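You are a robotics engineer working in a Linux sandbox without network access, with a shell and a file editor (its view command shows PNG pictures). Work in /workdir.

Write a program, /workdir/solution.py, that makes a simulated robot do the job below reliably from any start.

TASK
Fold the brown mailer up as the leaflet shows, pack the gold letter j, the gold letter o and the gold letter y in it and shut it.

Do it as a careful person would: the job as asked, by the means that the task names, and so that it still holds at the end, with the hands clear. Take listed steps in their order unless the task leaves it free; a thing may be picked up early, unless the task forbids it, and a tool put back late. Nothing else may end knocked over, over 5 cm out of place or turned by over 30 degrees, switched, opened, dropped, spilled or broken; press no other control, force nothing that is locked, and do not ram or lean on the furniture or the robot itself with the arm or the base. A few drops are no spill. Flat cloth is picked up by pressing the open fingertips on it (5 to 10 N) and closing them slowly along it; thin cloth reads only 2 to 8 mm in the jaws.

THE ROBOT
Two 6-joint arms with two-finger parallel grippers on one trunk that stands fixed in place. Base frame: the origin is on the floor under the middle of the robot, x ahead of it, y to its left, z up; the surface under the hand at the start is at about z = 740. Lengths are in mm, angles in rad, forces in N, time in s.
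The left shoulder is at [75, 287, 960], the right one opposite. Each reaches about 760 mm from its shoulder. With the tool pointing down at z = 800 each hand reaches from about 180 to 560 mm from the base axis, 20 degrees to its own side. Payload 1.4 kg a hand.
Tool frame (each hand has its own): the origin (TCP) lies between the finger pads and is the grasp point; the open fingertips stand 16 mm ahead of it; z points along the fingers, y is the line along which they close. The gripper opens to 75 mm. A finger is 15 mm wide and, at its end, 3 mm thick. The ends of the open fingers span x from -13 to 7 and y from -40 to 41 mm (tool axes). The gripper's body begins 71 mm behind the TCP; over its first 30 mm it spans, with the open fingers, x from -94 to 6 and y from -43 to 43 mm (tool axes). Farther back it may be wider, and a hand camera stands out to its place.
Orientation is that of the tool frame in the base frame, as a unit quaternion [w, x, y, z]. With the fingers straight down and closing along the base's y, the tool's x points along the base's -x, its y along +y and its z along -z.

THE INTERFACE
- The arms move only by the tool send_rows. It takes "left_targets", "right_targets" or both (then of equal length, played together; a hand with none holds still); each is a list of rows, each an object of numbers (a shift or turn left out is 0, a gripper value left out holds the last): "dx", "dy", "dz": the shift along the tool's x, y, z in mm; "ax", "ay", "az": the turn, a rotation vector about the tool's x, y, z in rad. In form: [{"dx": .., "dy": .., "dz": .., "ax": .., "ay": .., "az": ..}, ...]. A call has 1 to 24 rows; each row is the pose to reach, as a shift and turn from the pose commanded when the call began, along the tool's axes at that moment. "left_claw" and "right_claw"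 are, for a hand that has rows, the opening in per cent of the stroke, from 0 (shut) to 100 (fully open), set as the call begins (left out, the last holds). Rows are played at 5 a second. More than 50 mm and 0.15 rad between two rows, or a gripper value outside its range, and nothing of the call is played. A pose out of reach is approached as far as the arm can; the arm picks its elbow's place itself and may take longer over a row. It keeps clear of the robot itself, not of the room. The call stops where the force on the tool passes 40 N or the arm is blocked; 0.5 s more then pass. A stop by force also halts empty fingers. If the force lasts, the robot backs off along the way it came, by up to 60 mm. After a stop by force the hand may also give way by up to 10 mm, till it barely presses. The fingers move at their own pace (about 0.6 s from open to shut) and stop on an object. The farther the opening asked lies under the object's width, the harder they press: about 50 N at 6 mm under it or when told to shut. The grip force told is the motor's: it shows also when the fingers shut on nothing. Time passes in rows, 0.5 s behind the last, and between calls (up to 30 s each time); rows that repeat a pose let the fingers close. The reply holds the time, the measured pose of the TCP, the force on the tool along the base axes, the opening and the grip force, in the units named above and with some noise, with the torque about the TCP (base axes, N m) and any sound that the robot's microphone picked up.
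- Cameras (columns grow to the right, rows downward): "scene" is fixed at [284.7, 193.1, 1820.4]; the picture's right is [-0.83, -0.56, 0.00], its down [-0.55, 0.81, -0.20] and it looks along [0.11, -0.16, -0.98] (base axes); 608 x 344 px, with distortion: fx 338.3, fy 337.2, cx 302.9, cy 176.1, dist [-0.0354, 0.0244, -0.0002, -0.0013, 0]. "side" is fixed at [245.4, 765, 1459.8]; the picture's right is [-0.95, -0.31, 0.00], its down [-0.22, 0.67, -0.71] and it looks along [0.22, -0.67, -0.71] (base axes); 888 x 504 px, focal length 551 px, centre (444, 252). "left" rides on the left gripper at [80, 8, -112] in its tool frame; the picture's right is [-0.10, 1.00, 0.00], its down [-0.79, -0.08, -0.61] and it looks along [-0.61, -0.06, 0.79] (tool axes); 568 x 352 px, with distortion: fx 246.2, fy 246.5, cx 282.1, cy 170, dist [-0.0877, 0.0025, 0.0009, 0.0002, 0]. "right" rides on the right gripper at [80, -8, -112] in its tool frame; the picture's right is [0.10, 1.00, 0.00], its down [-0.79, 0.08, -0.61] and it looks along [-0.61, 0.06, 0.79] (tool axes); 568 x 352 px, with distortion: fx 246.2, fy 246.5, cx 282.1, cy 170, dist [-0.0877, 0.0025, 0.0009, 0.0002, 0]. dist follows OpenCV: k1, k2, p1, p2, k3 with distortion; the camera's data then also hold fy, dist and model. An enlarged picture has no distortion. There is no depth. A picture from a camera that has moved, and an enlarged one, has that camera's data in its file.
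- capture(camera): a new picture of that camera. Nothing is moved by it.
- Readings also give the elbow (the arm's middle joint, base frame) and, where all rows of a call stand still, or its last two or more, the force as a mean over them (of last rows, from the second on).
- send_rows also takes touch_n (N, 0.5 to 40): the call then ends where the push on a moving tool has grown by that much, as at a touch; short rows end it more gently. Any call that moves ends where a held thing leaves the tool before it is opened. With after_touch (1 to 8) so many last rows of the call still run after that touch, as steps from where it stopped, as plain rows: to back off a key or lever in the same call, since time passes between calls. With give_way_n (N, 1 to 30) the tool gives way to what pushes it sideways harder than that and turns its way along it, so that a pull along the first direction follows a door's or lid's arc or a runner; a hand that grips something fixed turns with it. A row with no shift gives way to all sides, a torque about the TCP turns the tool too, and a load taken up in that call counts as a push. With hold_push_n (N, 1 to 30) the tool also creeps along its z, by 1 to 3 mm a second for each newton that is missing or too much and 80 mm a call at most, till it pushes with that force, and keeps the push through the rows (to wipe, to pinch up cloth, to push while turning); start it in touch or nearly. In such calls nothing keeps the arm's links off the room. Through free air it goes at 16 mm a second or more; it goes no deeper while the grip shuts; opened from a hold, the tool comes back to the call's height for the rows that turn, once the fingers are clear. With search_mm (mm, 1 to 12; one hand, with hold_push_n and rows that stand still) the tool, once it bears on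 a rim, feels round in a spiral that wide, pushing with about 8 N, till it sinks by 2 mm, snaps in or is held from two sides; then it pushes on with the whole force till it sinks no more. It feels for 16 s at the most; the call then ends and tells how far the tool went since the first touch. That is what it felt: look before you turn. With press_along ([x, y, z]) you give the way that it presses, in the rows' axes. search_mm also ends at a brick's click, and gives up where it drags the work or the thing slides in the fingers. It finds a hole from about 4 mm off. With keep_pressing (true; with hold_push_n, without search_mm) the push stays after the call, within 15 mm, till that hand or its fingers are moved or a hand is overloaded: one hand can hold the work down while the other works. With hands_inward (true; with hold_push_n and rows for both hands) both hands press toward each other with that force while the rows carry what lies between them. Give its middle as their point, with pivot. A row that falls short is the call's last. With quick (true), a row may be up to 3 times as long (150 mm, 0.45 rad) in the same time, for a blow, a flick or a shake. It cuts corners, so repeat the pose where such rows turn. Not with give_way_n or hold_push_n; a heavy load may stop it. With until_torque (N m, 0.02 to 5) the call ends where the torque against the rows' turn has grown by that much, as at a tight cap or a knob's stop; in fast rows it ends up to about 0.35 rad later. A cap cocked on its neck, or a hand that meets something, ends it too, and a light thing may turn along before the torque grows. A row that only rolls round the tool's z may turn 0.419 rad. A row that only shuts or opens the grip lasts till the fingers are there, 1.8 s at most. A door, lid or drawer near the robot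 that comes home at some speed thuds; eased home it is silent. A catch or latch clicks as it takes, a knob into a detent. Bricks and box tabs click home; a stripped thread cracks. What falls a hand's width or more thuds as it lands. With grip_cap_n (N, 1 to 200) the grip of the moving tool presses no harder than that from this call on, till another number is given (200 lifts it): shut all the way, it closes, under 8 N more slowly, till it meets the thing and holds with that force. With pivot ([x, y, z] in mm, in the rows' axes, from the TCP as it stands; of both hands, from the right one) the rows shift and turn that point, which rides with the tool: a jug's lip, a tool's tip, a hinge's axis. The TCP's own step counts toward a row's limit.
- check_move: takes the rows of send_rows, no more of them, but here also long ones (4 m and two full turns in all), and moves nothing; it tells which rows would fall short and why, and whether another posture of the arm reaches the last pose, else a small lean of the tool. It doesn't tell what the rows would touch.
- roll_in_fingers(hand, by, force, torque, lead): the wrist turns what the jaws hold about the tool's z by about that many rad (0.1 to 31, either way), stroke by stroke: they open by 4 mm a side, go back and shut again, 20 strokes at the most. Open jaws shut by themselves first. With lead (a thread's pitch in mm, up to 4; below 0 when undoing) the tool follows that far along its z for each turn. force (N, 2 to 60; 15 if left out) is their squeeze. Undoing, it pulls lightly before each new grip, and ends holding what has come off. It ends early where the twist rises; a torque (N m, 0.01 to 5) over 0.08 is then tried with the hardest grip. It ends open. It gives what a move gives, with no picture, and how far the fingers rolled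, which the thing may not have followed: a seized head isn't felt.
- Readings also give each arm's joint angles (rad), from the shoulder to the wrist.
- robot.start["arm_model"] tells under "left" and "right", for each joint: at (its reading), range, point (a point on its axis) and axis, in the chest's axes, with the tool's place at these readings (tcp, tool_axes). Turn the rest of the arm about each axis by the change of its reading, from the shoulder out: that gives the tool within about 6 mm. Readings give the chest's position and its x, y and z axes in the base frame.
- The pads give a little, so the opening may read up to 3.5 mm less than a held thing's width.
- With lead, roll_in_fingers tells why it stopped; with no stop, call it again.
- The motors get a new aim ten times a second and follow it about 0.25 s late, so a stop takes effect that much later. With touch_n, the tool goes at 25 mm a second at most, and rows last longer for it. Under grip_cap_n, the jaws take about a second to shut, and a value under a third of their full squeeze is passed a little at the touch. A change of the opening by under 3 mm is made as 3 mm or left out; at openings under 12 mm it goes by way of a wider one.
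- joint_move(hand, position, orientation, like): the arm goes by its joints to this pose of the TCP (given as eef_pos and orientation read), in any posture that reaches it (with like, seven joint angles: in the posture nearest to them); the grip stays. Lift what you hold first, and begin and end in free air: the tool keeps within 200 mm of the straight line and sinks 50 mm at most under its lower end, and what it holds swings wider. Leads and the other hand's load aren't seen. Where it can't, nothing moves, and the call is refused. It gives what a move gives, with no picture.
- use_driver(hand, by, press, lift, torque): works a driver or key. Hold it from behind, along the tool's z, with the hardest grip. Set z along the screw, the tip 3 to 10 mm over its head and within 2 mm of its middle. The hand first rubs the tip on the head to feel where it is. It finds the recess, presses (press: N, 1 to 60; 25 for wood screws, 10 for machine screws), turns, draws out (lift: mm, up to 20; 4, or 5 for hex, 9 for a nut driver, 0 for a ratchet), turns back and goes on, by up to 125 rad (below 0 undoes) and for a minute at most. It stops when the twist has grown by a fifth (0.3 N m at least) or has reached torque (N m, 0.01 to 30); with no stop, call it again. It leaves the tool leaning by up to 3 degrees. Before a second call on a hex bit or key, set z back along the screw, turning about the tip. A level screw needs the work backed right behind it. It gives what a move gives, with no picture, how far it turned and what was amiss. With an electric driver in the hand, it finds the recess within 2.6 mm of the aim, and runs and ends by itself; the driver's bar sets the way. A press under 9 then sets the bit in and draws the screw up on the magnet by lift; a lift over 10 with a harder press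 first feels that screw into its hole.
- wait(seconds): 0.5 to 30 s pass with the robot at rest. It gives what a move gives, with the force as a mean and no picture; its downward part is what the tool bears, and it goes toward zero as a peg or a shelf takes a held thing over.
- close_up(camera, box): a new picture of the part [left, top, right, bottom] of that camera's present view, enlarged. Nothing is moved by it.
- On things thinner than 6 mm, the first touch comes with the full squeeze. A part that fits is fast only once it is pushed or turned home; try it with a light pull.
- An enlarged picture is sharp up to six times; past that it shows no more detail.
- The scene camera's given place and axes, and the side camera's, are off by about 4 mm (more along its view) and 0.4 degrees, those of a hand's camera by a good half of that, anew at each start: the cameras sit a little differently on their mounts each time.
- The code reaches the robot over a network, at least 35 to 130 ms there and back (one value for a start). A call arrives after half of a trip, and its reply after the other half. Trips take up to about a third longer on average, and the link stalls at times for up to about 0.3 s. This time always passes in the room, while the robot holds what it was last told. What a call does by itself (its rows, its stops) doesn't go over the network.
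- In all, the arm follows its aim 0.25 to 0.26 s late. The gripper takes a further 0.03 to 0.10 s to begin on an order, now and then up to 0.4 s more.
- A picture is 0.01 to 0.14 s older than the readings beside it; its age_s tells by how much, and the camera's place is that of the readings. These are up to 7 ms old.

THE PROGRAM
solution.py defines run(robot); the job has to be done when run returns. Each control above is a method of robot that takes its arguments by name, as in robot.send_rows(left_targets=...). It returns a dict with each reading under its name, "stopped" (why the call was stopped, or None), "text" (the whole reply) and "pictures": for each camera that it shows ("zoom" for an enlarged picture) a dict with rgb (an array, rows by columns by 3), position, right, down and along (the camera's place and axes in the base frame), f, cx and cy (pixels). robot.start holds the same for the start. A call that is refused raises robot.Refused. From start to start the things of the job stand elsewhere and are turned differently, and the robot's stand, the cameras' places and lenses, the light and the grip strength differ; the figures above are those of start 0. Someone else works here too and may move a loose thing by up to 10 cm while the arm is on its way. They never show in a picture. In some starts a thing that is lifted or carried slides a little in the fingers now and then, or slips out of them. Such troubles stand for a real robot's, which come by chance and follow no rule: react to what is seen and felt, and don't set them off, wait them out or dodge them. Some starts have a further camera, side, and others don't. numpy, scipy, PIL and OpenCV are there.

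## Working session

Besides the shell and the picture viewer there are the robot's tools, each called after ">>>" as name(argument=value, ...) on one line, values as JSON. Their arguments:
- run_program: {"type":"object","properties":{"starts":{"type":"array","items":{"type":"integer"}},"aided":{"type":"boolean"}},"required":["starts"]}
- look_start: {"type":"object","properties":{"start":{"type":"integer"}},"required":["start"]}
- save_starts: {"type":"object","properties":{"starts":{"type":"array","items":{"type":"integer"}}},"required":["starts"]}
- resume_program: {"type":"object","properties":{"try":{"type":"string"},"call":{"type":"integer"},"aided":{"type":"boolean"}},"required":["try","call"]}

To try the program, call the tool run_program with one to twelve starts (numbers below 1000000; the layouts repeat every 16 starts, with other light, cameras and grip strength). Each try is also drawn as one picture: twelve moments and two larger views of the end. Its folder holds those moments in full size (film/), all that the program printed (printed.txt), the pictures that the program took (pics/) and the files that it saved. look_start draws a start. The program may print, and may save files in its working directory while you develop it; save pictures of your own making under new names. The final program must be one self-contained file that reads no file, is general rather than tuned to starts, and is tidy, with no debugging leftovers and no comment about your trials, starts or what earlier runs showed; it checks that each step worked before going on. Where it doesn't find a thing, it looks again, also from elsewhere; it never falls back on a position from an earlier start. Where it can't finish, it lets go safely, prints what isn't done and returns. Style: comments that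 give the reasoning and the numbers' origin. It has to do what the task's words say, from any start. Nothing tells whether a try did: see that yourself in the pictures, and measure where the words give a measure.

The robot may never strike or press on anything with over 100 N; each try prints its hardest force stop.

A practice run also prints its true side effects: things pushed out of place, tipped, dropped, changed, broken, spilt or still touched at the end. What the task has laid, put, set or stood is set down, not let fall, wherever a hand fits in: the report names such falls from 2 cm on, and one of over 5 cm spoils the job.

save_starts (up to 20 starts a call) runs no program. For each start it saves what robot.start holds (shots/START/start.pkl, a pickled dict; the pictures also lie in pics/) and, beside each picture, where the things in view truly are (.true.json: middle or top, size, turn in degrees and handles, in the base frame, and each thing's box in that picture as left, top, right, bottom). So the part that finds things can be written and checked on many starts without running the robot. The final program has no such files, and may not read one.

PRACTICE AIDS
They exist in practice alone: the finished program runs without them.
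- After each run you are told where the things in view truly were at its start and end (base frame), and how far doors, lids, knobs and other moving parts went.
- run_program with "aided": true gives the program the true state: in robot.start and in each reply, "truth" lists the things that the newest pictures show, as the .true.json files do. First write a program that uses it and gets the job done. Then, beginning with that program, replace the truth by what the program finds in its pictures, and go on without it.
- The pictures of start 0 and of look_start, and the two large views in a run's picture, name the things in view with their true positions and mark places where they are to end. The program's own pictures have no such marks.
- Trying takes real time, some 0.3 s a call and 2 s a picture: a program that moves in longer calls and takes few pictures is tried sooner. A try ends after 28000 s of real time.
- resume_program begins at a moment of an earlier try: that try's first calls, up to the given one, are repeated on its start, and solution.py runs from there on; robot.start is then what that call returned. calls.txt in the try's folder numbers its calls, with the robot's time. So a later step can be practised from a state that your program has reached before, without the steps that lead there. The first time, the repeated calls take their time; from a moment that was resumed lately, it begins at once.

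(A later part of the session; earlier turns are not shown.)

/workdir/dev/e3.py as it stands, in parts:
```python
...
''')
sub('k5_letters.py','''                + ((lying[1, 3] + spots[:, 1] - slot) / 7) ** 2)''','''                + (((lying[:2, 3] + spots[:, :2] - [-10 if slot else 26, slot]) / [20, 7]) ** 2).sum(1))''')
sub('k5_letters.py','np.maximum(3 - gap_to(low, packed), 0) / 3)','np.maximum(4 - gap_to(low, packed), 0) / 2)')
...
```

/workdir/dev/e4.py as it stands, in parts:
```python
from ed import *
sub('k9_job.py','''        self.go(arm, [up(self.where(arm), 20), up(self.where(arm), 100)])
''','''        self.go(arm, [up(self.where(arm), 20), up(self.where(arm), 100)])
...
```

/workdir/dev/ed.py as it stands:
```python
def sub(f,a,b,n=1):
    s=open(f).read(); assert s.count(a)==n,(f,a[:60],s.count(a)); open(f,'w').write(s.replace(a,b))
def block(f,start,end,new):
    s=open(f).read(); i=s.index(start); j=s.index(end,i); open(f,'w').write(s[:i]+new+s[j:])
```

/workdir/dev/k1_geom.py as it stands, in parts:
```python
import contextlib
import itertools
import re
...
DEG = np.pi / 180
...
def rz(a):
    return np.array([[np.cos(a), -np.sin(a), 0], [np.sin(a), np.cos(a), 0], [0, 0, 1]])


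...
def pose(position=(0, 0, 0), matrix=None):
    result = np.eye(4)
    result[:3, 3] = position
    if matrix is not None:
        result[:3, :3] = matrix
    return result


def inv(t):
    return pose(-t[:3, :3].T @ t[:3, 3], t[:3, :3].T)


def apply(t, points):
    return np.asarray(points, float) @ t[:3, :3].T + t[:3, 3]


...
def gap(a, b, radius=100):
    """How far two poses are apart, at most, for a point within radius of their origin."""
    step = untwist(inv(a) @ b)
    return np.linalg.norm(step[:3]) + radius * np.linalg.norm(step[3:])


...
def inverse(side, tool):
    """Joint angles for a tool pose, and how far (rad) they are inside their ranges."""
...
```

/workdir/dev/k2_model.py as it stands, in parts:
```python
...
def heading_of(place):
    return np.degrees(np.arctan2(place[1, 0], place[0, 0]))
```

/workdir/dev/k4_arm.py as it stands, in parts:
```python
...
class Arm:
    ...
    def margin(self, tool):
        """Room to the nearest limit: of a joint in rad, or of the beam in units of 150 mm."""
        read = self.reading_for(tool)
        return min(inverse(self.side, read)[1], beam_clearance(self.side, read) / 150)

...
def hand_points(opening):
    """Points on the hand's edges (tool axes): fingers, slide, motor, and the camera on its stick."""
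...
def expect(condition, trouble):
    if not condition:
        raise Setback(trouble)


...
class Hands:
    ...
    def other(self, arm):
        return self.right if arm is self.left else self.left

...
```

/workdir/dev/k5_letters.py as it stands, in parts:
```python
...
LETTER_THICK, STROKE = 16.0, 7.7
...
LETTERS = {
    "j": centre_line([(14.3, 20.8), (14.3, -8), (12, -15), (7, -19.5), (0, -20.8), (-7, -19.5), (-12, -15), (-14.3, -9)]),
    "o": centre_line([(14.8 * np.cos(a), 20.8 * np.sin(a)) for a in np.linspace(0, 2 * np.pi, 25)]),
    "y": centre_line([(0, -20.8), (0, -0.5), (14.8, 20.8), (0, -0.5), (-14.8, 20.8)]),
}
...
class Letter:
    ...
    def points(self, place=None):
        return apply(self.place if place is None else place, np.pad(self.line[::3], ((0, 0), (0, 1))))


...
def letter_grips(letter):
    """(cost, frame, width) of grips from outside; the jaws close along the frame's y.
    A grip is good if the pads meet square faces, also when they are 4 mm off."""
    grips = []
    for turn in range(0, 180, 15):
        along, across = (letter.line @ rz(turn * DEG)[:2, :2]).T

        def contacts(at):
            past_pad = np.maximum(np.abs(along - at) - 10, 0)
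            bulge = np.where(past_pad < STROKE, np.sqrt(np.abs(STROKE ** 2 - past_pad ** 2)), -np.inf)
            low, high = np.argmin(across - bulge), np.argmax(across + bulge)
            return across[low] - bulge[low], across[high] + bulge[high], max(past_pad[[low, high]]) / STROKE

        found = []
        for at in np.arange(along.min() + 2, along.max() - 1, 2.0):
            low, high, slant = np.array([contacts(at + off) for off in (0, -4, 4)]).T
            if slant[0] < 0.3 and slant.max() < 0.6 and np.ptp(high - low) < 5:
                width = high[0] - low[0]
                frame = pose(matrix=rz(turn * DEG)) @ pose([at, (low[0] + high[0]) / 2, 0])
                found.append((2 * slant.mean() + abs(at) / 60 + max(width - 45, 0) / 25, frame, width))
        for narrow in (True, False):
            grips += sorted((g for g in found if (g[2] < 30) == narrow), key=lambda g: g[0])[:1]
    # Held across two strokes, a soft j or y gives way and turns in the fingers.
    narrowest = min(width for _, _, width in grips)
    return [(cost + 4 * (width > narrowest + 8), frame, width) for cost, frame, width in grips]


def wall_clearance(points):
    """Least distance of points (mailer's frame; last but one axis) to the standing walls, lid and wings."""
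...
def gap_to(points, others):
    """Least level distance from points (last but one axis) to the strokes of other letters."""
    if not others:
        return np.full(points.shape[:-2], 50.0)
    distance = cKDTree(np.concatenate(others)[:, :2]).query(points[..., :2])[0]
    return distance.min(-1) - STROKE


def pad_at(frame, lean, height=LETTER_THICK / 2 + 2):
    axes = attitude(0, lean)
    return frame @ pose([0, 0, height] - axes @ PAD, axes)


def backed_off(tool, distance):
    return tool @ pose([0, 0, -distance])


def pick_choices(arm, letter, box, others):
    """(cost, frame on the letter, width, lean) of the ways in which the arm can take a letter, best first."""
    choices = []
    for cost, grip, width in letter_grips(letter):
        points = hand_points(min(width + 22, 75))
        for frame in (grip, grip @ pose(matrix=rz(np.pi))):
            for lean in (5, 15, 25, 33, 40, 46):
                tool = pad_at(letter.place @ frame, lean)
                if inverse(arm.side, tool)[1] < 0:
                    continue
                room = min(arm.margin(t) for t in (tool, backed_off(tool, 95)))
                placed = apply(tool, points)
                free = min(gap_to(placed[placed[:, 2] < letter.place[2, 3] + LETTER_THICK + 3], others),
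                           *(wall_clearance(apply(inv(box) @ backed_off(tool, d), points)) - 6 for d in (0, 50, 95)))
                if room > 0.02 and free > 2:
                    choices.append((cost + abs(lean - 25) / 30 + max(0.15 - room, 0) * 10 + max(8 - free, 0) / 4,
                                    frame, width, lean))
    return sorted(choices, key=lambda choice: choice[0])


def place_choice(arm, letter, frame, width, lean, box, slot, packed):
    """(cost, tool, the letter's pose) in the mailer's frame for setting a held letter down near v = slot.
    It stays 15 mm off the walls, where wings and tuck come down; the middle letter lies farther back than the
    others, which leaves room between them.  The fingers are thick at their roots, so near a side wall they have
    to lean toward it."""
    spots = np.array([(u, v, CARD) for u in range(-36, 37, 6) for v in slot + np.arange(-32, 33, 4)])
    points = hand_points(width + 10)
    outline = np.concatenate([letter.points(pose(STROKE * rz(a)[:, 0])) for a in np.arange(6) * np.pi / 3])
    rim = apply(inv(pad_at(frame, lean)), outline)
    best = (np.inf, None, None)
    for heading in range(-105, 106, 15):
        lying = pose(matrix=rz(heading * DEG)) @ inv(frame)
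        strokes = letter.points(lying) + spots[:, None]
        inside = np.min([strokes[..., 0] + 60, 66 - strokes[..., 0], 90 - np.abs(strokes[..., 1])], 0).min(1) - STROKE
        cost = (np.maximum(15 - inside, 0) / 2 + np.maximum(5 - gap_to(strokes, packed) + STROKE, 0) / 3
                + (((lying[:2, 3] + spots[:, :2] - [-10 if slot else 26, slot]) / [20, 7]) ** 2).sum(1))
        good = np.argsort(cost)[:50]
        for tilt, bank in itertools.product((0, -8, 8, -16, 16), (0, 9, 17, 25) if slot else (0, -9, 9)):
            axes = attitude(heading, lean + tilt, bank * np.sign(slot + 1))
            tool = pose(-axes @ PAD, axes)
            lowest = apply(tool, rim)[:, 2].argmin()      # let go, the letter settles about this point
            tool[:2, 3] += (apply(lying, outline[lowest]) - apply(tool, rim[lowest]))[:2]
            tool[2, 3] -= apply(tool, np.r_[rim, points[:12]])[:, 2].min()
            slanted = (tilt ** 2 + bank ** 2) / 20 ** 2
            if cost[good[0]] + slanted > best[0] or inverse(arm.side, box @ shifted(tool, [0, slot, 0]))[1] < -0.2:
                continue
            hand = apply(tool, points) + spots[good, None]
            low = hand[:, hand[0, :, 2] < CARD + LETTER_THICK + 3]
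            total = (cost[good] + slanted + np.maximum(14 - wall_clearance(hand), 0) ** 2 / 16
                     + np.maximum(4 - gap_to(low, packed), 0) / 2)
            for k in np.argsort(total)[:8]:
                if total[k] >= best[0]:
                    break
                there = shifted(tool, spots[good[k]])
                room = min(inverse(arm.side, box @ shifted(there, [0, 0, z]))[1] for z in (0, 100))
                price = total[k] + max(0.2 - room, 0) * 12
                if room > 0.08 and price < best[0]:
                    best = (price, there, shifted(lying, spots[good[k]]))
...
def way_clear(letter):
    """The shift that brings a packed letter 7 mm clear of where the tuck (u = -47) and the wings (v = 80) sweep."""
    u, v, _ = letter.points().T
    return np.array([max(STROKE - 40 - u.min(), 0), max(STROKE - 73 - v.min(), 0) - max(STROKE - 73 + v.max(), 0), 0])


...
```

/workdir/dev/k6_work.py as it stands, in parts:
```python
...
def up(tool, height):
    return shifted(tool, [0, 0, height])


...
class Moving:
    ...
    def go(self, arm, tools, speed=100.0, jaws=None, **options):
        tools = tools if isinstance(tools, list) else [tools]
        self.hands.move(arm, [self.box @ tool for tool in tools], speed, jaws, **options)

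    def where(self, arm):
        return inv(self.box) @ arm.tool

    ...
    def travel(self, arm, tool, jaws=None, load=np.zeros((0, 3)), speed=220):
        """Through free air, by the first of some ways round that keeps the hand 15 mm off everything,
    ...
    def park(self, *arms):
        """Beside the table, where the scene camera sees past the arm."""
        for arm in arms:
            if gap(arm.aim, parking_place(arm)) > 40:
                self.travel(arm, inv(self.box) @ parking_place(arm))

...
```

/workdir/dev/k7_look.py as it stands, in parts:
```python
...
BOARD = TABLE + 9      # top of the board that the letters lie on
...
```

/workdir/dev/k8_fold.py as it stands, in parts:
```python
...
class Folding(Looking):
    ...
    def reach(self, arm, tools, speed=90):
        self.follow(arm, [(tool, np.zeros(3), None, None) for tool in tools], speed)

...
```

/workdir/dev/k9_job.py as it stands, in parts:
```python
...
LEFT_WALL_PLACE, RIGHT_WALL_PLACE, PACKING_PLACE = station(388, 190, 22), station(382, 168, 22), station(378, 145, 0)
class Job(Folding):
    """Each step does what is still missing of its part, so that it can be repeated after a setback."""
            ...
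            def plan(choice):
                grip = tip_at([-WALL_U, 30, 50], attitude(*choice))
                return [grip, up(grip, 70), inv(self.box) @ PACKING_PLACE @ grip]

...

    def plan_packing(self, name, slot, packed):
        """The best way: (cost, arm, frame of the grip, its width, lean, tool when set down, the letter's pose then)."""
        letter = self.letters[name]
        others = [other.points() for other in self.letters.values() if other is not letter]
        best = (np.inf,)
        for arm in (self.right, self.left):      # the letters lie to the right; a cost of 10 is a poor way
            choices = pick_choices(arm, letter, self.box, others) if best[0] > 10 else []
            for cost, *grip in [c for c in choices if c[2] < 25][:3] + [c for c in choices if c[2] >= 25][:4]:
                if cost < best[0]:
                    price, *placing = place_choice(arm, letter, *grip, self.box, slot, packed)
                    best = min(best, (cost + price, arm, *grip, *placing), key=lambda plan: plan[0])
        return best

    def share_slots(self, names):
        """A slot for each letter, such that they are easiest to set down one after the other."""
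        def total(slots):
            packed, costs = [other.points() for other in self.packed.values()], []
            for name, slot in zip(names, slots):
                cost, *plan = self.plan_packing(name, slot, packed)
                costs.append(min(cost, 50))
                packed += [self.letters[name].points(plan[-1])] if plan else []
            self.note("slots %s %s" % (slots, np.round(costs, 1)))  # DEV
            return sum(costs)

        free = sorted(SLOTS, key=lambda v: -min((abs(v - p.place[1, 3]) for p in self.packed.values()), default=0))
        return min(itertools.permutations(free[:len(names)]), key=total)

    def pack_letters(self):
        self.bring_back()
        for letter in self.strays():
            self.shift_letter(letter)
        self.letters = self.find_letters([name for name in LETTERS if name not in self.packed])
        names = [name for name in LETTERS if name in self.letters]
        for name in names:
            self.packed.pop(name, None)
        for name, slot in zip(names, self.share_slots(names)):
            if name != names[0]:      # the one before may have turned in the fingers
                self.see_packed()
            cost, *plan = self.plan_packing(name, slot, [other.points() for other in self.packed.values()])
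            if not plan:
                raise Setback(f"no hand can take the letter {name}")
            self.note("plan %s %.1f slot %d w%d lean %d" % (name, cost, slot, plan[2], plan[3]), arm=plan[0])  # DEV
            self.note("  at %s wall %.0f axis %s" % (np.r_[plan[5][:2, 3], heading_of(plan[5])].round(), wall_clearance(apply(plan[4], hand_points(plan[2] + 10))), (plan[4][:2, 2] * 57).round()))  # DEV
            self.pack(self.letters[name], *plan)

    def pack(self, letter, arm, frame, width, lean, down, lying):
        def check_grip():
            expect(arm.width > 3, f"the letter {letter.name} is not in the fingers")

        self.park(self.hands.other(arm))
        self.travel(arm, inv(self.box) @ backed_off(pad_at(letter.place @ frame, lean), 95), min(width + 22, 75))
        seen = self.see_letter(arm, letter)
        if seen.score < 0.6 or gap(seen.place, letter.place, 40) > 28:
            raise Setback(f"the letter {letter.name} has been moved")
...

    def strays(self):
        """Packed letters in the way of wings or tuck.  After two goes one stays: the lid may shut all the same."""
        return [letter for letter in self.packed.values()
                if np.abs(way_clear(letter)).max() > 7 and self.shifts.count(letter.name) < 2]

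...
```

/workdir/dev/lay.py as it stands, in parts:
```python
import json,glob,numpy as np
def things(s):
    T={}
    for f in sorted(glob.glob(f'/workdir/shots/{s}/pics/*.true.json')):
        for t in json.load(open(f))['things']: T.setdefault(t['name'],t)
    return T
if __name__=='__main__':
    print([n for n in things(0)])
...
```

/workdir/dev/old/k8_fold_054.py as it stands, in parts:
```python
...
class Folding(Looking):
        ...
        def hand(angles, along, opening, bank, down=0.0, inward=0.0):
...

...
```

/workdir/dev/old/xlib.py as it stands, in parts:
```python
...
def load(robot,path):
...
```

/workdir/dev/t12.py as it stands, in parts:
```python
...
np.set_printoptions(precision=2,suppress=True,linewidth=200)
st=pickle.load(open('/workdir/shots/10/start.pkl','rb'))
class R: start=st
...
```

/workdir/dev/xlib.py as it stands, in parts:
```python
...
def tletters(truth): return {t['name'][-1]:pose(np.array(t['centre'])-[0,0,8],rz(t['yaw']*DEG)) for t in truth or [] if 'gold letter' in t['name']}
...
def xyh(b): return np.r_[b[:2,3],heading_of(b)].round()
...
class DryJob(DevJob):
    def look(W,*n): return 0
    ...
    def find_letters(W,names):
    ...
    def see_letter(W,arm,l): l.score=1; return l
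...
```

```bash
cd /workdir/dev; cat > e5.py <<'E'
from ed import *
sub('k9_job.py','''        self.letters = self.find_letters([name for name in LETTERS if name not in self.packed])
        names = [name for name in LETTERS if name in self.letters]
        for name in names:
            self.packed.pop(name, None)
''','''        names = [name for name in LETTERS if name not in self.packed]      # in the task's order
        self.letters = self.find_letters(names)
        expect(all(name in self.letters for name in names), "a letter is not to be seen")
''')
E
python3 e5.py; cat > t17.py <<'E'
from xlib import *
import lay
st=pickle.load(open('/workdir/shots/10/start.pkl','rb'))
class R: start=st
for s in map(int,sys.argv[1:]):
    W=Job(R); W.box=PACKING_PLACE; L=[]
    W.note=lambda t,*a,**k: L.append(t)
    W.letters={n:Letter(n,LETTERS[n],p) for n,p in tletters(lay.things(s).values()).items()}
    t=time.time(); slots=W.share_slots(list(LETTERS)); out=[]; packed=[]
    for n,slot in zip(LETTERS,slots):
        c,arm,frame,w,lean,down,lying=W.plan_packing(n,slot,packed)
        h=apply(down,hand_points(w+10)); P=W.letters[n].points(lying)
        out.append('%s %s %.1f w%d at%s wall%.0f fing%.0f gap%.0f clr%s'%(n,arm.hand[0],c,w,xyh(lying).astype(int),wall_clearance(h),gap_to(h[h[:,2]<22],packed),gap_to(P,packed)-STROKE,way_clear(Letter(n,LETTERS[n],lying))[:2].round().astype(int)))
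        packed.append(P)
    print(s,'%.0fs'%(time.time()-t),round(heading_of(W.letters['j'].place)),' | '.join(out))
    print('     ',' '.join(x[6:].replace(' ','') for x in L))
E
(python3 t17.py 0 1 2 3 4 5 6 7 > /tmp/a.txt & python3 t17.py 8 9 10 11 12 13 14 15 > /tmp/b.txt; wait); grep -v "^   " /tmp/a.txt /tmp/b.txt -h; grep "^   " /tmp/a.txt | head -3
```

```text
0 23s -148 j r 0.4 w15 at[-14 -45   0] wall14 fing50 gap42 clr[0 1] | o r 1.9 w45 at[ -6  48 105] wall10 fing29 gap42 clr[0 0] | y r 2.4 w15 at[ 25   4 -90] wall11 fing4 gap13 clr[0 0]
1 20s 97 j r 4.5 w21 at[ -3 -44 105] wall10 fing50 gap42 clr[0 0] | o r 1.9 w45 at[-7 48 90] wall11 fing32 gap47 clr[0 0] | y r 3.1 w15 at[11  0 90] wall14 fing5 gap1 clr[0 0]
2 26s -117 j r 0.4 w15 at[-14 -45   0] wall14 fing50 gap42 clr[0 1] | o r 1.9 w45 at[ -5  48 -90] wall10 fing29 gap42 clr[0 0] | y r 2.4 w15 at[ 25   4 -90] wall11 fing4 gap13 clr[0 0]
3 27s -35 j r 0.4 w15 at[-14 -45   0] wall14 fing50 gap42 clr[0 1] | o r 1.9 w45 at[ -5  48 -90] wall10 fing29 gap42 clr[0 0] | y r 2.3 w15 at[ 25   4 -90] wall12 fing3 gap13 clr[0 0]
4 21s 100 j r 1.3 w15 at[  7 -46  90] wall12 fing50 gap42 clr[0 0] | o r 1.9 w45 at[-7 48 90] wall10 fing36 gap50 clr[0 0] | y r 2.3 w15 at[11  0 90] wall14 fing4 gap3 clr[0 0]
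5 24s 91 j r 2.9 w15 at[  26    1 -180] wall14 fing50 gap42 clr[0 0] | o r 2.9 w48 at[-17  48  60] wall10 fing9 gap9 clr[4 0] | y r 1.9 w15 at[ -7 -48  90] wall10 fing4 gap13 clr[0 0]
6 22s 56 j r 3.7 w21 at[-15  48 -75] wall11 fing50 gap42 clr[4 0] | o r 1.6 w45 at[23 -4 90] wall13 fing7 gap16 clr[0 0] | y r 1.5 w15 at[-13 -48  90] wall10 fing6 gap16 clr[0 0]
7 24s 41 j r 0.6 w15 at[  26    1 -180] wall14 fing50 gap42 clr[0 0] | o r 2.9 w48 at[-17  48  60] wall10 fing9 gap9 clr[4 0] | y r 1.9 w15 at[ -7 -48  90] wall10 fing4 gap13 clr[0 0]
8 22s 93 j r 1.8 w15 at[-11 -50  90] wall13 fing50 gap42 clr[0 0] | o r 2.2 w48 at[25  0 60] wall13 fing4 gap13 clr[0 0] | y r 1.7 w15 at[-1 48 90] wall14 fing5 gap16 clr[0 0]
9 25s -100 j r 0.4 w15 at[-14 -45   0] wall14 fing50 gap42 clr[0 1] | o r 1.9 w45 at[ -5  48 -90] wall10 fing29 gap42 clr[0 0] | y r 3.2 w15 at[ 25   4 -90] wall11 fing4 gap13 clr[0 0]
10 25s -109 j r 0.9 w15 at[-14 -45   0] wall14 fing50 gap42 clr[0 1] | o r 1.9 w45 at[ -5  48 -90] wall10 fing29 gap42 clr[0 0] | y r 2.3 w15 at[ 25   4 -90] wall12 fing3 gap13 clr[0 0]
11 27s -88 j r 0.7 w15 at[-14 -45   0] wall14 fing50 gap42 clr[0 1] | o r 1.9 w45 at[ -5  48 -90] wall10 fing29 gap42 clr[0 0] | y r 2.3 w15 at[ 25   4 -90] wall12 fing3 gap13 clr[0 0]
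12 28s -92 j r 0.4 w15 at[-14 -45   0] wall14 fing50 gap42 clr[0 1] | o r 1.9 w45 at[ -5  48 -90] wall10 fing29 gap42 clr[0 0] | y r 2.6 w15 at[ 25   4 -90] wall11 fing4 gap13 clr[0 0]
13 21s 72 j r 1.3 w15 at[  7 -46  90] wall12 fing50 gap42 clr[0 0] | o r 1.9 w45 at[-7 48 90] wall10 fing36 gap50 clr[0 0] | y r 2.3 w15 at[11  0 90] wall14 fing4 gap3 clr[0 0]
14 34s 165 j r 1.3 w15 at[  7 -46  90] wall12 fing50 gap42 clr[0 0] | o r 1.9 w45 at[-7 48 90] wall11 fing36 gap50 clr[0 0] | y l 10.0 w40 at[  22    6 -120] wall13 fing2 gap2 clr[0 0]
15 26s -130 j r 0.4 w15 at[-14 -45   0] wall14 fing50 gap42 clr[0 1] | o r 1.9 w45 at[ -5  48 -90] wall10 fing29 gap42 clr[0 0] | y r 2.4 w15 at[ 25   4 -90] wall11 fing4 gap13 clr[0 0]
      (48,0,-48)[1.13.43.] (48,-48,0)[1.15.62.1] (0,48,-48)[1.56.1.5] (0,-48,48)[1.58.22.1] (-48,48,0)[0.41.92.4] (-48,0,48)[0.44.52.4]
      (48,0,-48)[6.32.2.8] (48,-48,0)[6.36.24.] (0,48,-48)[4.12.93.6] (0,-48,48)[4.19.43.] (-48,48,0)[4.51.93.1] (-48,0,48)[4.56.63.3]
      (48,0,-48)[1.13.45.4] (48,-48,0)[1.15.62.] (0,48,-48)[1.56.4.4] (0,-48,48)[1.512.63.4] (-48,48,0)[0.41.92.4] (-48,0,48)[0.43.93.9]
```

```bash
cd /workdir/dev; grep -h -E "plan |  at " ../runs/058_start174/log.txt ../runs/056_start142/log.txt | cut -c1-70; grep -A1 "^14" /tmp/b.txt | tail -1; cat > e5.py <<'E'
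from ed import *
sub('k9_job.py','''        others = [other.points() for other in self.letters.values() if other is not letter]
''','''        others = [self.letters[later].points() for later in list(LETTERS)[list(LETTERS).index(name) + 1:] if later in self.letters]
''')
sub('k5_letters.py','''np.maximum(5 - gap_to(strokes, packed) + STROKE, 0) / 3''','''np.maximum(8 - gap_to(strokes, packed) + STROKE, 0) / 3''')
sub('k5_letters.py','''np.maximum(4 - gap_to(low, packed), 0) / 2''','''np.maximum(6 - gap_to(low, packed), 0) / 2''')
E
python3 e5.py;(python3 t17.py 0 1 2 3 4 5 6 7 > /tmp/a.txt & python3 t17.py 8 9 10 11 12 13 14 15 > /tmp/b.txt; wait); grep -v "^   " /tmp/a.txt /tmp/b.txt -h;  grep -A1 "^14" /tmp/b.txt | tail -1
```

```text
441 plan j 1.1 slot -52 w15 lean 25 r [-207. -693.  244.] F [1. 0. 0.]
459 plan o 3.3 slot 0 w45 lean 33 r [ -7. -33. 100.] F [-1. -1.  0.] w
478 plan y 3.8 slot 52 w15 lean 46 r [ 17.   7. 104.] F [3. 5. 0.] w 5
373 plan j 1.6 slot -54 w15 lean 25 r [-192. -694.  244.] F [-1. -1. -
391 plan o 1.3 slot 0 w45 lean 33 r [  4. -40.  99.] F [3. 6. 0.] w 25
409 plan y 7.1 slot 54 w40 lean 40 r [  4.   4. 101.] F [-0. -0. -2.] 
      (48,0,-48)[3.22.10.6] (48,-48,0)[3.25.611.5] (0,48,-48)[0.53.10.2] (0,-48,48)[0.59.89.1] (-48,48,0)[1.31.910.] (-48,0,48)[1.34.213.3]
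0 24s -148 j r 0.4 w15 at[-14 -45   0] wall14 fing50 gap42 clr[0 1] | o r 1.9 w45 at[ -6  48 105] wall10 fing29 gap42 clr[0 0] | y r 3.4 w15 at[ 25   4 -90] wall11 fing4 gap13 clr[0 0]
1 25s 97 j r 4.5 w21 at[ -3 -44 105] wall10 fing50 gap42 clr[0 0] | o r 1.9 w45 at[-7 48 90] wall11 fing32 gap47 clr[0 0] | y r 4.4 w15 at[17  0 90] wall13 fing6 gap-0 clr[0 0]
2 26s -117 j r 0.4 w15 at[-14 -45   0] wall14 fing50 gap42 clr[0 1] | o r 1.9 w45 at[ -5  48 -90] wall10 fing29 gap42 clr[0 0] | y r 3.4 w15 at[ 25   4 -90] wall11 fing4 gap13 clr[0 0]
3 28s -35 j r 0.4 w15 at[-14 -45   0] wall14 fing50 gap42 clr[0 1] | o r 1.9 w45 at[ -5  48 -90] wall10 fing29 gap42 clr[0 0] | y r 3.3 w15 at[ 25   4 -90] wall12 fing3 gap13 clr[0 0]
4 22s 100 j r 0.5 w15 at[  26    1 -180] wall14 fing50 gap42 clr[0 0] | o r 2.9 w48 at[-17  48  60] wall10 fing9 gap9 clr[4 0] | y r 3.0 w15 at[ -1 -52  90] wall11 fing6 gap17 clr[0 0]
5 28s 91 j r 2.9 w15 at[  26    1 -180] wall14 fing50 gap42 clr[0 0] | o l 3.2 w48 at[-17 -48 120] wall10 fing9 gap5 clr[4 0] | y r 2.4 w15 at[-13  52  90] wall10 fing7 gap18 clr[ 0 -1]
6 25s 56 j r 3.7 w21 at[-15  48 -75] wall11 fing50 gap42 clr[4 0] | o r 1.6 w45 at[23 -4 90] wall13 fing7 gap16 clr[0 0] | y r 1.5 w15 at[-13 -48  90] wall10 fing6 gap16 clr[0 0]
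7 28s 41 j r 0.6 w15 at[  26    1 -180] wall14 fing50 gap42 clr[0 0] | o r 2.9 w48 at[-17  48  60] wall10 fing9 gap9 clr[4 0] | y r 2.7 w15 at[-13 -52  90] wall11 fing7 gap17 clr[0 0]
8 24s 93 j r 1.8 w15 at[-11 -50  90] wall13 fing50 gap42 clr[0 0] | o r 2.9 w48 at[25  4 60] wall13 fing7 gap17 clr[0 0] | y r 2.6 w15 at[-1 52 90] wall14 fing5 gap16 clr[ 0 -1]
9 26s -100 j r 0.4 w15 at[-14 -45   0] wall14 fing50 gap42 clr[0 1] | o r 1.9 w45 at[ -5  48 -90] wall10 fing29 gap42 clr[0 0] | y r 4.2 w15 at[ 25   4 -90] wall11 fing4 gap13 clr[0 0]
10 25s -109 j r 0.9 w15 at[-14 -45   0] wall14 fing50 gap42 clr[0 1] | o r 1.9 w45 at[ -5  48 -90] wall10 fing29 gap42 clr[0 0] | y r 3.3 w15 at[ 25   4 -90] wall12 fing3 gap13 clr[0 0]
11 27s -88 j r 0.7 w15 at[-14 -45   0] wall14 fing50 gap42 clr[0 1] | o r 1.9 w45 at[ -5  48 -90] wall10 fing29 gap42 clr[0 0] | y r 3.3 w15 at[ 25   4 -90] wall12 fing3 gap13 clr[0 0]
12 29s -92 j r 0.4 w15 at[-14 -45   0] wall14 fing50 gap42 clr[0 1] | o r 1.9 w45 at[ -5  48 -90] wall10 fing29 gap42 clr[0 0] | y r 3.6 w15 at[ 25   4 -90] wall11 fing4 gap13 clr[0 0]
13 22s 72 j r 0.5 w15 at[  26    1 -180] wall14 fing50 gap42 clr[0 0] | o r 2.9 w48 at[-17  48  60] wall10 fing9 gap9 clr[4 0] | y r 2.9 w15 at[ -1 -52  90] wall14 fing6 gap17 clr[0 0]
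14 36s 165 j r 0.5 w15 at[  26    1 -180] wall14 fing50 gap42 clr[0 0] | o r 3.0 w48 at[-17  48 120] wall10 fing9 gap14 clr[4 0] | y l 10.2 w55 at[ -19  -43 -135] wall8 fing12 gap13 clr[2 1]
15 27s -130 j r 0.4 w15 at[-14 -45   0] wall14 fing50 gap42 clr[0 1] | o r 1.9 w45 at[ -5  48 -90] wall10 fing29 gap42 clr[0 0] | y r 3.4 w15 at[ 25   4 -90] wall11 fing4 gap13 clr[0 0]
      (48,0,-48)[3.22.614.4] (48,-48,0)[3.25.612.5] (0,48,-48)[0.53.10.2] (0,-48,48)[0.511.89.1] (-48,48,0)[1.31.912.] (-48,0,48)[1.35.215.3]
```

```bash
cd /workdir/dev; python3 lay.py | cut -c1-70; cat > t18.py <<'E'
from xlib import *
import lay
st=pickle.load(open('/workdir/shots/10/start.pkl','rb'))
class R: start=st
W=Job(R); W.box=PACKING_PLACE
for n in LETTERS: print(n,[(round(c,1),round(heading_of(f)),f[:2,3].round().tolist(),round(w)) for c,f,w in letter_grips(Letter(n,LETTERS[n],np.eye(4)))])
rng=np.random.default_rng(int(sys.argv[1])); bad=0
for k in range(60):
    n='jy'[k%2]; x,y,h=rng.uniform(250,640),rng.uniform(-330,-40),rng.uniform(-180,180)
    W.letters={n:Letter(n,LETTERS[n],pose([x,y,BOARD],rz(h*DEG)))}
    P=[W.plan_packing(n,s,[]) for s in (0,-48)]; p=min(P,key=lambda p:p[0])
    if p[0]>4.5: bad+=1; print(n,round(x),round(y),round(h),'%.1f'%p[0],p[1].hand if p[0]<99 else '',round(p[3]) if p[0]<99 else '')
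print(bad)
E
(python3 t18.py 1 > /tmp/a.txt & python3 t18.py 2 > /tmp/b.txt; wait); cat /tmp/a.txt; tail -n +4 /tmp/b.txt
```

```text
['brown mailer', 'gold letter j', 'brown mailer inside', 'gold letter 
0 j(430,-298,-148) o(384,-223,-148) y(338,-148,-148) [('order board', 
1 j(440,-59,97) o(528,-49,97) y(615,-38,97) [] 0
2 j(534,-303,-117) o(456,-263,-117) y(377,-223,-117) [('order board', 
3 j(444,-96,-35) o(393,-168,-35) y(343,-240,-35) [('order board', [393
4 j(487,-126,100) o(574,-111,100) y(660,-96,100) [] 0
5 j(246,-182,91) o(334,-181,91) y(422,-180,91) [('order board', [334.0
6 j(273,-222,56) o(346,-272,56) y(419,-321,56) [('order board', [346.0
7 j(317,-154,41) o(374,-220,41) y(433,-286,41) [] 0
8 j(399,-75,93) o(487,-71,93) y(574,-67,93) [] 0
9 j(532,-318,-100) o(445,-302,-100) y(359,-287,-100) [('order board', 
10 j(638,-323,-109) o(554,-295,-109) y(471,-267,-109) [] 0
11 j(621,-192,-88) o(533,-194,-88) y(445,-197,-88) [] 0
12 j(549,-147,-92) o(462,-144,-92) y(374,-140,-92) [] 0
13 j(461,-166,72) o(544,-194,72) y(628,-221,72) [] 0
14 j(557,-138,165) o(580,-53,165) y(602,32,165) [] 0
15 j(487,-324,-130) o(420,-267,-130) y(352,-211,-130) [('order board',
j [(np.float64(4.2), 0, [-8.0, -15.0], 27), (np.float64(4.8), 0, [10.0, 0.0], 57), (np.float64(4.3), 15, [-8.0, -15.0], 31), (np.float64(4.3), 30, [-3.0, -14.0], 35), (np.float64(4.2), 45, [-2.0, -13.0], 38), (np.float64(4.2), 60, [-1.0, -11.0], 41), (np.float64(0.7), 75, [14.0, 6.0], 21), (np.float64(4.1), 75, [0.0, -7.0], 43), (np.float64(0.2), 90, [14.0, 13.0], 15), (np.float64(4.1), 90, [-0.0, -3.0], 44), (np.float64(4.7), 105, [1.0, 2.0], 50), (np.float64(4.8), 120, [-1.0, 6.0], 56), (np.float64(4.6), 135, [1.0, 3.0], 59), (np.float64(4.6), 150, [1.0, 2.0], 61), (np.float64(4.7), 165, [4.0, 1.0], 60)]
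o [(np.float64(4.5), 0, [-1.0, 0.0], 57), (np.float64(4.5), 15, [1.0, 0.0], 56), (np.float64(4.4), 30, [-0.0, -0.0], 54), (np.float64(0.3), 45, [-1.0, -1.0], 51), (np.float64(0.2), 60, [0.0, 1.0], 48), (np.float64(0.0), 75, [-0.0, -0.0], 46), (np.float64(0.0), 90, [-0.0, -1.0], 45), (np.float64(0.0), 105, [0.0, -0.0], 46), (np.float64(0.2), 120, [-0.0, 1.0], 48), (np.float64(0.3), 135, [1.0, -1.0], 51), (np.float64(4.4), 150, [0.0, -0.0], 54), (np.float64(4.5), 165, [-1.0, 0.0], 56)]
y [(np.float64(4.8), 0, [-7.0, 0.0], 57), (np.float64(4.6), 15, [-3.0, 1.0], 59), (np.float64(4.6), 30, [-6.0, 1.0], 59), (np.float64(5.1), 45, [-7.0, 0.0], 55), (np.float64(4.3), 60, [-2.0, 17.0], 41), (np.float64(4.3), 75, [-1.0, 19.0], 44), (np.float64(0.3), 90, [-0.0, -19.0], 15), (np.float64(4.3), 90, [-0.0, 15.0], 45), (np.float64(4.3), 105, [1.0, 19.0], 44), (np.float64(4.3), 120, [2.0, 17.0], 41), (np.float64(5.1), 135, [7.0, 0.0], 55), (np.float64(4.6), 150, [6.0, 1.0], 59), (np.float64(4.6), 165, [3.0, 1.0], 59)]
j 573 -211 18 5.1 right 27
j 625 -120 15 4.7 right 27
y 626 -286 -6 5.4 right 59
j 572 -73 58 4.7 right 27
y 442 -48 -77 5.2 right 59
5
y 497 -49 66 5.7 right 59
y 428 -70 121 5.0 right 45
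j 400 -48 33 4.7 right 27
y 408 -47 38 5.2 right 59
j 621 -285 6 4.7 right 27
5
```

```bash
cd /workdir/runs; for f in $(grep -l -E "plan [jy] .* w(2[5-9]|[3-6][0-9]) " */log.txt); do echo "== $f"; grep -E "plan [jy] .* w(2[5-9]|[3-6][0-9]) |grip [jy]|down [jy]|retreat.*letter" $f | cut -c1-75 | sed -E 's/ [lr] \[[^]]*\]//' | tr '\n' ';'; echo; grep "inside" $f | tail -1 | cut -c1-220; done
```

```text
== 056_start134/log.txt
383 plan j 1.4 slot 54 w35 lean 25 F [ 1. -1.  0.] w ;393 grip j F [-1. -2.  2.] w 16.1 ;401 down j F [-0. -0.  0.] w 13.7 ;429 grip y F [-0.  2.  5.] w 6.9 ;436 down y F [ 0. -2.  3.] w 7.3 ;
445 inside o 0.91 [ -5.  -0. -90.] e[   1.    0. -181.] y 0.91 [ -2. -55.  94.] e[-1.  0.  0.] j 0.90 [21. 57. 20.] e[ 2. -2. -3.] {'j': [19.0, 58.0, 3.0], 'o': [-5.0, -0.0, 3.0], 'y': [-1.0, -54.0, 3.0]}
== 056_start136/log.txt
411 plan j 1.6 slot 54 w30 lean 25 F [ 1. -0.  0.] w ;422 grip j F [-1. -2.  5.] w 14.7 ;430 down j F [-1. -1.  0.] w 13.5 ;460 grip y F [-1. -1.  3.] w 8.5 ;467 down y F [-1. -1.  0.] w 8.5 ;
478 inside j 0.93 [11. 58. 22.] e[2. 1. 0.] o 0.91 [-27.   4. -30.] e[ 2.  2. -2.] y 0.89 [ 22. -61. 180.] e[   2.    1. -360.] {'j': [9.0, 56.0, 3.0], 'o': [-29.0, 2.0, 3.0], 'y': [19.0, -62.0, 3.0]}
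== 056_start142/log.txt
382 grip j F [-1. -1.  1.] w 9.4 ;389 down j F [-0. -1.  0.] w 9.4 ;409 plan y 7.1 slot 54 w40 lean 40 F [-0. -0. -2.] w 54.;418 grip y F [-2.  0.  1.] w 10.0 ;426 down y F [-0.  1.  1.] w 9.8 ;
436 inside y 0.95 [ 27.  52. 127.] e[ 0. -2.  0.] o 0.82 [  6.  -9. -87.] e[  -1.   -2. -180.] j 0.81 [ 19. -54.  91.] e[ 1. -2.  1.] {'j': [19.0, -52.0, 3.0], 'o': [7.0, -8.0, 3.0], 'y': [27.0, 54.0, 3.0]}
== 057_start145/log.txt
370 plan j 1.6 slot 54 w30 lean 25 F [0. 0. 1.] w 25.;381 grip j F [-1. -1.  2.] w 9.4 ;389 down j F [ 0. -1.  1.] w 9.1 ;417 grip y F [-2. -1.  0.] w 8.4 ;424 down y F [-2. -5.  2.] w 8.4 ;
433 inside j 0.93 [17. 57. 56.] e[ 0. -2.  0.] o 0.90 [-19.  -3. -96.] e[  -2.   -3. -176.] y 0.88 [ -0. -62.  94.] e[-2. -3.  2.] {'j': [17.0, 58.0, 3.0], 'o': [-18.0, 0.0, 3.0], 'y': [1.0, -60.0, 3.0]}
== 057_start149/log.txt
487 plan j 1.7 slot 54 w30 lean 25 F [ 1. -0. -0.] w ;498 grip j F [-1. -2. 16.] w 11.2 ;506 down j F [-1. -1.  1.] w 9.0 ;534 grip y F [0. 0. 1.] w 9.4 ;541 down y F [-0. -1.  1.] w 9.4 ;
551 inside o 0.93 [ -13.    1. -106.] e[   1.    1. -179.] y 0.93 [  1. -52.  92.] e[1. 0. 1.] j 0.87 [14. 62. 72.] e[2. 0. 1.] {'j': [13.0, 61.0, 3.0], 'o': [-14.0, 0.0, 3.0], 'y': [-1.0, -53.0, 3.0]}
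== 057_start152/log.txt
362 plan j 1.6 slot 54 w30 lean 25 F [1. 0. 0.] w 25.;372 grip j F [-1.  0.  0.] w 0.0 ;372 !! retreat Setback('the letter j is not in the fingers') ['pack_letters;403 grip j F [-0. -0.  0.] w 9.9 ;410 down j F [1. 2. 0.] w 9.9 ;438 grip y F [-1. -1.  1.] w 9.4 ;445 down y F [-1.  0.  1.] w 9.4 ;
456 inside j 0.94 [ 18. -55.  90.] e[ 0. -1.  0.] y 0.93 [-19.  53.  86.] e[-1.  0.  0.] o 0.93 [   6.    6. -106.] e[  -2.   -1. -179.] {'j': [18.0, -54.0, 3.0], 'o': [7.0, 7.0, 3.0], 'y': [-18.0, 53.0, 3.0]}
== 057_start157/log.txt
573 plan j 1.9 slot 54 w27 lean 25 F [ 1. -1.  1.] w ;582 grip j F [ 2. -0. -0.] w 5.9 ;589 down j F [1. 3. 1.] w 7.4 ;618 grip y F [-2. -0.  3.] w 9.0 ;625 down y F [-1. -1.  2.] w 9.0 ;
636 inside o 0.92 [ -5.  -3. -85.] e[   1.    1. -177.] j 0.92 [24. 59. 67.] e[2. 2. 0.] y 0.92 [  1. -54.  91.] e[0. 2. 0.] {'j': [22.0, 57.0, 3.0], 'o': [-6.0, -4.0, 3.0], 'y': [1.0, -56.0, 3.0]}
== 060_start161/log.txt
396 plan j 4.7 slot 0 w27 lean 33 F [-0.  1. -0.] w 2;406 grip j F [-3. -2.  3.] w 12.9 ;414 down j F [ 2. -0.  2.] w 11.1 ;442 grip y F [1. 1. 2.] w 9.6 ;449 down y F [-0. -0.  1.] w 9.2 ;
458 inside y 0.91 [-16. -50.  90.] e[ 0. -2.  0.] j 0.85 [21. 12. 48.] e[ 1. -2. -3.] o 0.77 [ -9.  54. -72.] e[  -2.    1. -162.] {'j': [20.0, 14.0, 3.0], 'o': [-7.0, 53.0, 12.0], 'y': [-16.0, -48.0, 3.0]}
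```

```bash
cd /workdir/dev; cat > t19.py <<'E'
from xlib import *
import lay
np.set_printoptions(precision=2)
st=pickle.load(open('/workdir/shots/10/start.pkl','rb'))
class R: start=st
W=Job(R); W.box=PACKING_PLACE
L={n:Letter(n,LETTERS[n],p) for n,p in tletters(lay.things(14).values()).items()}
l=L['y']; arm=W.right
for c,g,w in letter_grips(l):
  if w<20:
    for frame in (g,g@pose(matrix=rz(np.pi))):
      for lean in (33,40,46):
        tool=pad_at(l.place@frame,lean); pts=hand_points(w+22)
        print(round(heading_of(l.place@frame)),lean,inverse(-1,tool),[round(arm.margin(backed_off(tool,d)),2) for d in (0,95)],[round(wall_clearance(apply(inv(W.box)@backed_off(tool,d),pts))) for d in (0,50,95)])
E
python3 t19.py
```

```text
-105 33 (array([0.63, 1.52, 0.24, 1.85, 0.35, 2.55]), np.float64(-1.2922234073498566)) [np.float64(-1.29), np.float64(-1.62)] [107, 114, 120]
-105 40 (array([0.65, 1.54, 0.24, 1.94, 0.41, 2.6 ]), np.float64(-1.4436618995636308)) [np.float64(-1.44), np.float64(-1.81)] [110, 119, 126]
-105 46 (array([0.66, 1.56, 0.24, 2.03, 0.45, 2.66]), np.float64(-1.5697409334947339)) [np.float64(-1.57), np.float64(-1.97)] [114, 123, 131]
75 33 (array([ 0.5 ,  1.51,  0.24,  0.97, -0.4 , -0.72]), np.float64(-0.2673863487906912)) [np.float64(-0.27), np.float64(-0.13)] [103, 96, 93]
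75 40 (array([ 0.48,  1.53,  0.24,  0.86, -0.5 , -0.7 ]), np.float64(-0.13127073450092516)) [np.float64(-0.13), np.float64(0.05)] [101, 94, 96]
75 46 (array([ 0.46,  1.55,  0.24,  0.75, -0.57, -0.67]), np.float64(-0.021292470598004154)) [np.float64(-0.02), np.float64(0.18)] [100, 93, 94]
```

```bash
cd /workdir/dev; cat > e5.py <<'E'
from ed import *
sub('k1_geom.py','import contextlib\n','import collections\nimport contextlib\n')
sub('k5_letters.py','''(width > narrowest + 8)''','''(width > (narrowest + 4) * 1.1)''')
block('k5_letters.py','def pick_choices(','    spots = np.array(','''# frame: where the pads hold the letter; take: the tool as it closes on it; both in the letter's frame.
Grip = collections.namedtuple("Grip", "cost arm frame width lean take")


def pick_choices(arm, letter, box, others):
    """The grips with which the arm can take a letter, best first.  The hand may come at a single stroke
    15 degrees askew: the closing jaws turn it square.  Past a lean of 46 degrees the camera would touch the table."""
    choices = []
    for (cost, frame, width), flip, lean in itertools.product(letter_grips(letter), (0, np.pi), (5, 15, 25, 33, 40, 46)):
        frame, points = frame @ pose(matrix=rz(flip)), hand_points(min(width + 22, 75))
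        for skew in (0, 15, -15) if width < 18 else (0,):
            take = pad_at(frame @ pose(matrix=rz(skew * DEG)), lean)
            tool = letter.place @ take
            if inverse(arm.side, tool)[1] < 0:
                continue
            room, placed = min(arm.margin(t) for t in (tool, backed_off(tool, 95))), apply(tool, points)
            free = min(gap_to(placed[placed[:, 2] < letter.place[2, 3] + LETTER_THICK + 3], others),
                       *(wall_clearance(apply(inv(box) @ backed_off(tool, d), points)) - 6 for d in (0, 50, 95)))
            if room > 0.02 and free > 2:
                extra = abs(skew) / 20 + abs(lean - 25) / 30 + max(0.15 - room, 0) * 10 + max(8 - free, 0) / 4
                choices.append(Grip(cost + extra, arm, frame, width, lean, take))
                break
    return sorted(choices, key=lambda grip: grip.cost)


def place_choice(letter, grip, box, slot, packed):
    """(cost, tool, the letter's pose) in the mailer's frame for setting a held letter down near v = slot.
    It stays 15 mm off the walls, where wings and tuck come down; the middle letter lies farther back than the
    others, which leaves room between them.  The fingers are thick at their roots, so near a side wall they have
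    to lean toward it."""
    _, arm, frame, width, lean, _ = grip
''')
block('k9_job.py','    def plan_packing(','    def share_slots','''    def plan_packing(self, name, slot, packed):
        """The best way: (cost, grip, tool when the letter is set down, the letter's pose then)."""
        letter, later = self.letters[name], list(LETTERS)[list(LETTERS).index(name) + 1:]
        others = [other.points() for other in self.letters.values() if other.name in later]
        best = (np.inf,)
        for arm in (self.right, self.left):      # the letters lie to the right; a cost of 10 is a poor way
            grips = pick_choices(arm, letter, self.box, others) if best[0] > 10 else []
            for grip in [g for g in grips if g.width < 25][:4] + [g for g in grips if g.width >= 25][:4]:
                if grip.cost < best[0]:
                    price, *placing = place_choice(letter, grip, self.box, slot, packed)
                    best = min(best, (grip.cost + price, grip, *placing), key=lambda plan: plan[0])
        return best

''')
sub('k9_job.py','''(name, cost, slot, plan[2], plan[3]), arm=plan[0])''','''(name, cost, slot, plan[0].width, plan[0].lean), arm=plan[0].arm)''')
sub('k9_job.py','''(np.r_[plan[5][:2, 3], heading_of(plan[5])].round(), wall_clearance(apply(plan[4], hand_points(plan[2] + 10))), (plan[4][:2, 2] * 57).round())''','''(np.r_[plan[2][:2, 3], heading_of(plan[2])].round(), wall_clearance(apply(plan[1], hand_points(plan[0].width + 10))), (plan[1][:2, 2] * 57).round())''')
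block('k9_job.py','    def pack(self, letter','    def strays','''    def pack(self, letter, grip, down, lying):
        """Pick a letter up, by the hand's own camera, and set it down with the tool at down."""
        arm = grip.arm

        def check_grip():
            expect(arm.width > 3, f"the letter {letter.name} is not in the fingers")

        self.park(self.hands.other(arm))
        self.travel(arm, inv(self.box) @ backed_off(letter.place @ grip.take, 95), min(grip.width + 22, 75))
        seen = self.see_letter(arm, letter)
        expect(seen.score > 0.6 and gap(seen.place, letter.place, 40) < 28, f"the letter {letter.name} has been moved")
        take = seen.place @ grip.take
        self.reach(arm, [inv(self.box) @ backed_off(take, distance) for distance in (70, 30, 8, 0)])
        self.go(arm, inv(self.box) @ arm.aim, jaws=0, grip_cap_n=9, rest=6)      # the letters are soft
        self.note("grip " + letter.name)  # DEV
        check_grip()
        load = letter.points(inv(pad_at(grip.frame, grip.lean))) * 1.25
        try:
            self.go(arm, inv(self.box) @ up(take, 30), 60)
            check_grip()
            for _ in range(3):
                self.travel(arm, up(down, 100), load=load, speed=170)
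                check_grip()
                if self.look() < 10:
                    break
            self.reach(arm, [up(down, height) for height in (90, 24, 6, -1)])
        except Setback:
            if arm.width > 3:      # back to where it lay, so that letting go does not drop it
                self.travel(arm, inv(self.box) @ up(take, 30), load=load, speed=120)
                self.go(arm, inv(self.box) @ take, 60)
            raise
        self.note("down " + letter.name)  # DEV
        check_grip()
        self.go(arm, inv(self.box) @ arm.aim, jaws=grip.width + 10, grip_cap_n=200, rest=1)
        self.go(arm, [backed_off(self.where(arm), 20), up(down, 100)], 120)
        self.packed[letter.name] = Letter(letter.name, letter.line, lying)

''')
sub('t17.py','c,arm,frame,w,lean,down,lying=W.plan_packing(n,slot,packed)','c,(_,arm,frame,w,lean,take),down,lying=W.plan_packing(n,slot,packed)')
sub('t17.py',"(n,arm.hand[0],c,w,","(n,arm.hand[0]+str(lean)+'/%d'%round(heading_of(inv(frame)@take@inv(pad_at(np.eye(4),lean)))),c,w,")
E
python3 e5.py;(python3 t17.py 0 1 2 3 4 5 6 7 > /tmp/a.txt & python3 t17.py 8 9 10 11 12 13 14 15 > /tmp/b.txt; wait); grep -v "^   " /tmp/a.txt /tmp/b.txt -h;  grep -A1 "^14" /tmp/b.txt | tail -1
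```

```text
0 27s -148 j r25/0 0.4 w15 at[-14 -45   0] wall14 fing50 gap42 clr[0 1] | o r25/0 1.9 w45 at[ -6  48 105] wall10 fing29 gap42 clr[0 0] | y r25/0 3.4 w15 at[ 25   4 -90] wall11 fing4 gap13 clr[0 0]
1 27s 97 j r46/15 3.3 w15 at[  7 -46  90] wall13 fing50 gap42 clr[0 0] | o r15/0 1.9 w45 at[-7 48 90] wall11 fing36 gap50 clr[0 0] | y r40/0 3.3 w15 at[17  0 90] wall13 fing6 gap3 clr[0 0]
2 29s -117 j r25/0 0.4 w15 at[-14 -45   0] wall14 fing50 gap42 clr[0 1] | o r25/0 1.9 w45 at[ -5  48 -90] wall10 fing29 gap42 clr[0 0] | y r25/0 3.4 w15 at[ 25   4 -90] wall11 fing4 gap13 clr[0 0]
3 31s -35 j r25/0 0.4 w15 at[-14 -45   0] wall14 fing50 gap42 clr[0 1] | o r25/0 1.9 w45 at[ -5  48 -90] wall10 fing29 gap42 clr[0 0] | y r33/0 3.3 w15 at[ 25   4 -90] wall12 fing3 gap13 clr[0 0]
4 23s 100 j r25/0 0.5 w15 at[  26    1 -180] wall14 fing50 gap42 clr[0 0] | o r25/0 2.9 w48 at[-17  48  60] wall10 fing9 gap9 clr[4 0] | y r46/0 3.0 w15 at[ -1 -52  90] wall11 fing6 gap17 clr[0 0]
5 31s 91 j r5/0 2.9 w15 at[  26    1 -180] wall14 fing50 gap42 clr[0 0] | o l25/0 3.2 w48 at[-17 -48 120] wall10 fing9 gap5 clr[4 0] | y r25/0 2.4 w15 at[-13  52  90] wall10 fing7 gap18 clr[ 0 -1]
6 31s 56 j r15/0 3.7 w21 at[-15  48 -75] wall11 fing50 gap42 clr[4 0] | o r25/0 1.6 w45 at[23 -4 90] wall13 fing7 gap16 clr[0 0] | y r25/0 1.5 w15 at[-13 -48  90] wall10 fing6 gap16 clr[0 0]
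7 33s 41 j r25/0 0.6 w15 at[  26    1 -180] wall14 fing50 gap42 clr[0 0] | o r25/0 2.9 w48 at[-17  48  60] wall10 fing9 gap9 clr[4 0] | y r15/0 2.7 w15 at[-13 -52  90] wall11 fing7 gap17 clr[0 0]
8 28s 93 j r33/0 1.8 w15 at[-11 -50  90] wall13 fing50 gap42 clr[0 0] | o r40/0 2.9 w48 at[25  4 60] wall13 fing7 gap17 clr[0 0] | y r33/0 2.6 w15 at[-1 52 90] wall14 fing5 gap16 clr[ 0 -1]
9 29s -100 j r25/0 0.4 w15 at[-14 -45   0] wall14 fing50 gap42 clr[0 1] | o r25/0 1.9 w45 at[ -5  48 -90] wall10 fing29 gap42 clr[0 0] | y r15/0 4.2 w15 at[ 25   4 -90] wall11 fing4 gap13 clr[0 0]
10 28s -109 j r33/0 0.9 w15 at[-14 -45   0] wall14 fing50 gap42 clr[0 1] | o r25/0 1.9 w45 at[ -5  48 -90] wall10 fing29 gap42 clr[0 0] | y r33/0 3.3 w15 at[ 25   4 -90] wall12 fing3 gap13 clr[0 0]
11 30s -88 j r25/0 0.7 w15 at[-14 -45   0] wall14 fing50 gap42 clr[0 1] | o r25/0 1.9 w45 at[ -5  48 -90] wall10 fing29 gap42 clr[0 0] | y r33/0 3.3 w15 at[ 25   4 -90] wall12 fing3 gap13 clr[0 0]
12 32s -92 j r25/0 0.4 w15 at[-14 -45   0] wall14 fing50 gap42 clr[0 1] | o r25/0 1.9 w45 at[ -5  48 -90] wall10 fing29 gap42 clr[0 0] | y r25/0 3.6 w15 at[ 25   4 -90] wall11 fing4 gap13 clr[0 0]
13 26s 72 j r25/0 0.5 w15 at[  26    1 -180] wall14 fing50 gap42 clr[0 0] | o r25/0 2.9 w48 at[-17  48  60] wall10 fing9 gap9 clr[4 0] | y r33/0 2.9 w15 at[ -1 -52  90] wall14 fing6 gap17 clr[0 0]
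14 23s 165 j r25/0 0.5 w15 at[  26    1 -180] wall14 fing50 gap42 clr[0 0] | o r25/0 3.0 w48 at[-17  48 120] wall10 fing9 gap14 clr[4 0] | y r46/-15 4.0 w15 at[ -1 -52  90] wall11 fing6 gap17 clr[0 0]
15 33s -130 j r25/0 0.4 w15 at[-14 -45   0] wall14 fing50 gap42 clr[0 1] | o r25/0 1.9 w45 at[ -5  48 -90] wall10 fing29 gap42 clr[0 0] | y r25/0 3.4 w15 at[ 25   4 -90] wall11 fing4 gap13 clr[0 0]
      (48,0,-48)[3.22.66.8] (48,-48,0)[3.25.63.4] (0,48,-48)[0.53.4.] (0,-48,48)[0.511.84.5] (-48,48,0)[1.31.94.7] (-48,0,48)[1.35.27.8]
```

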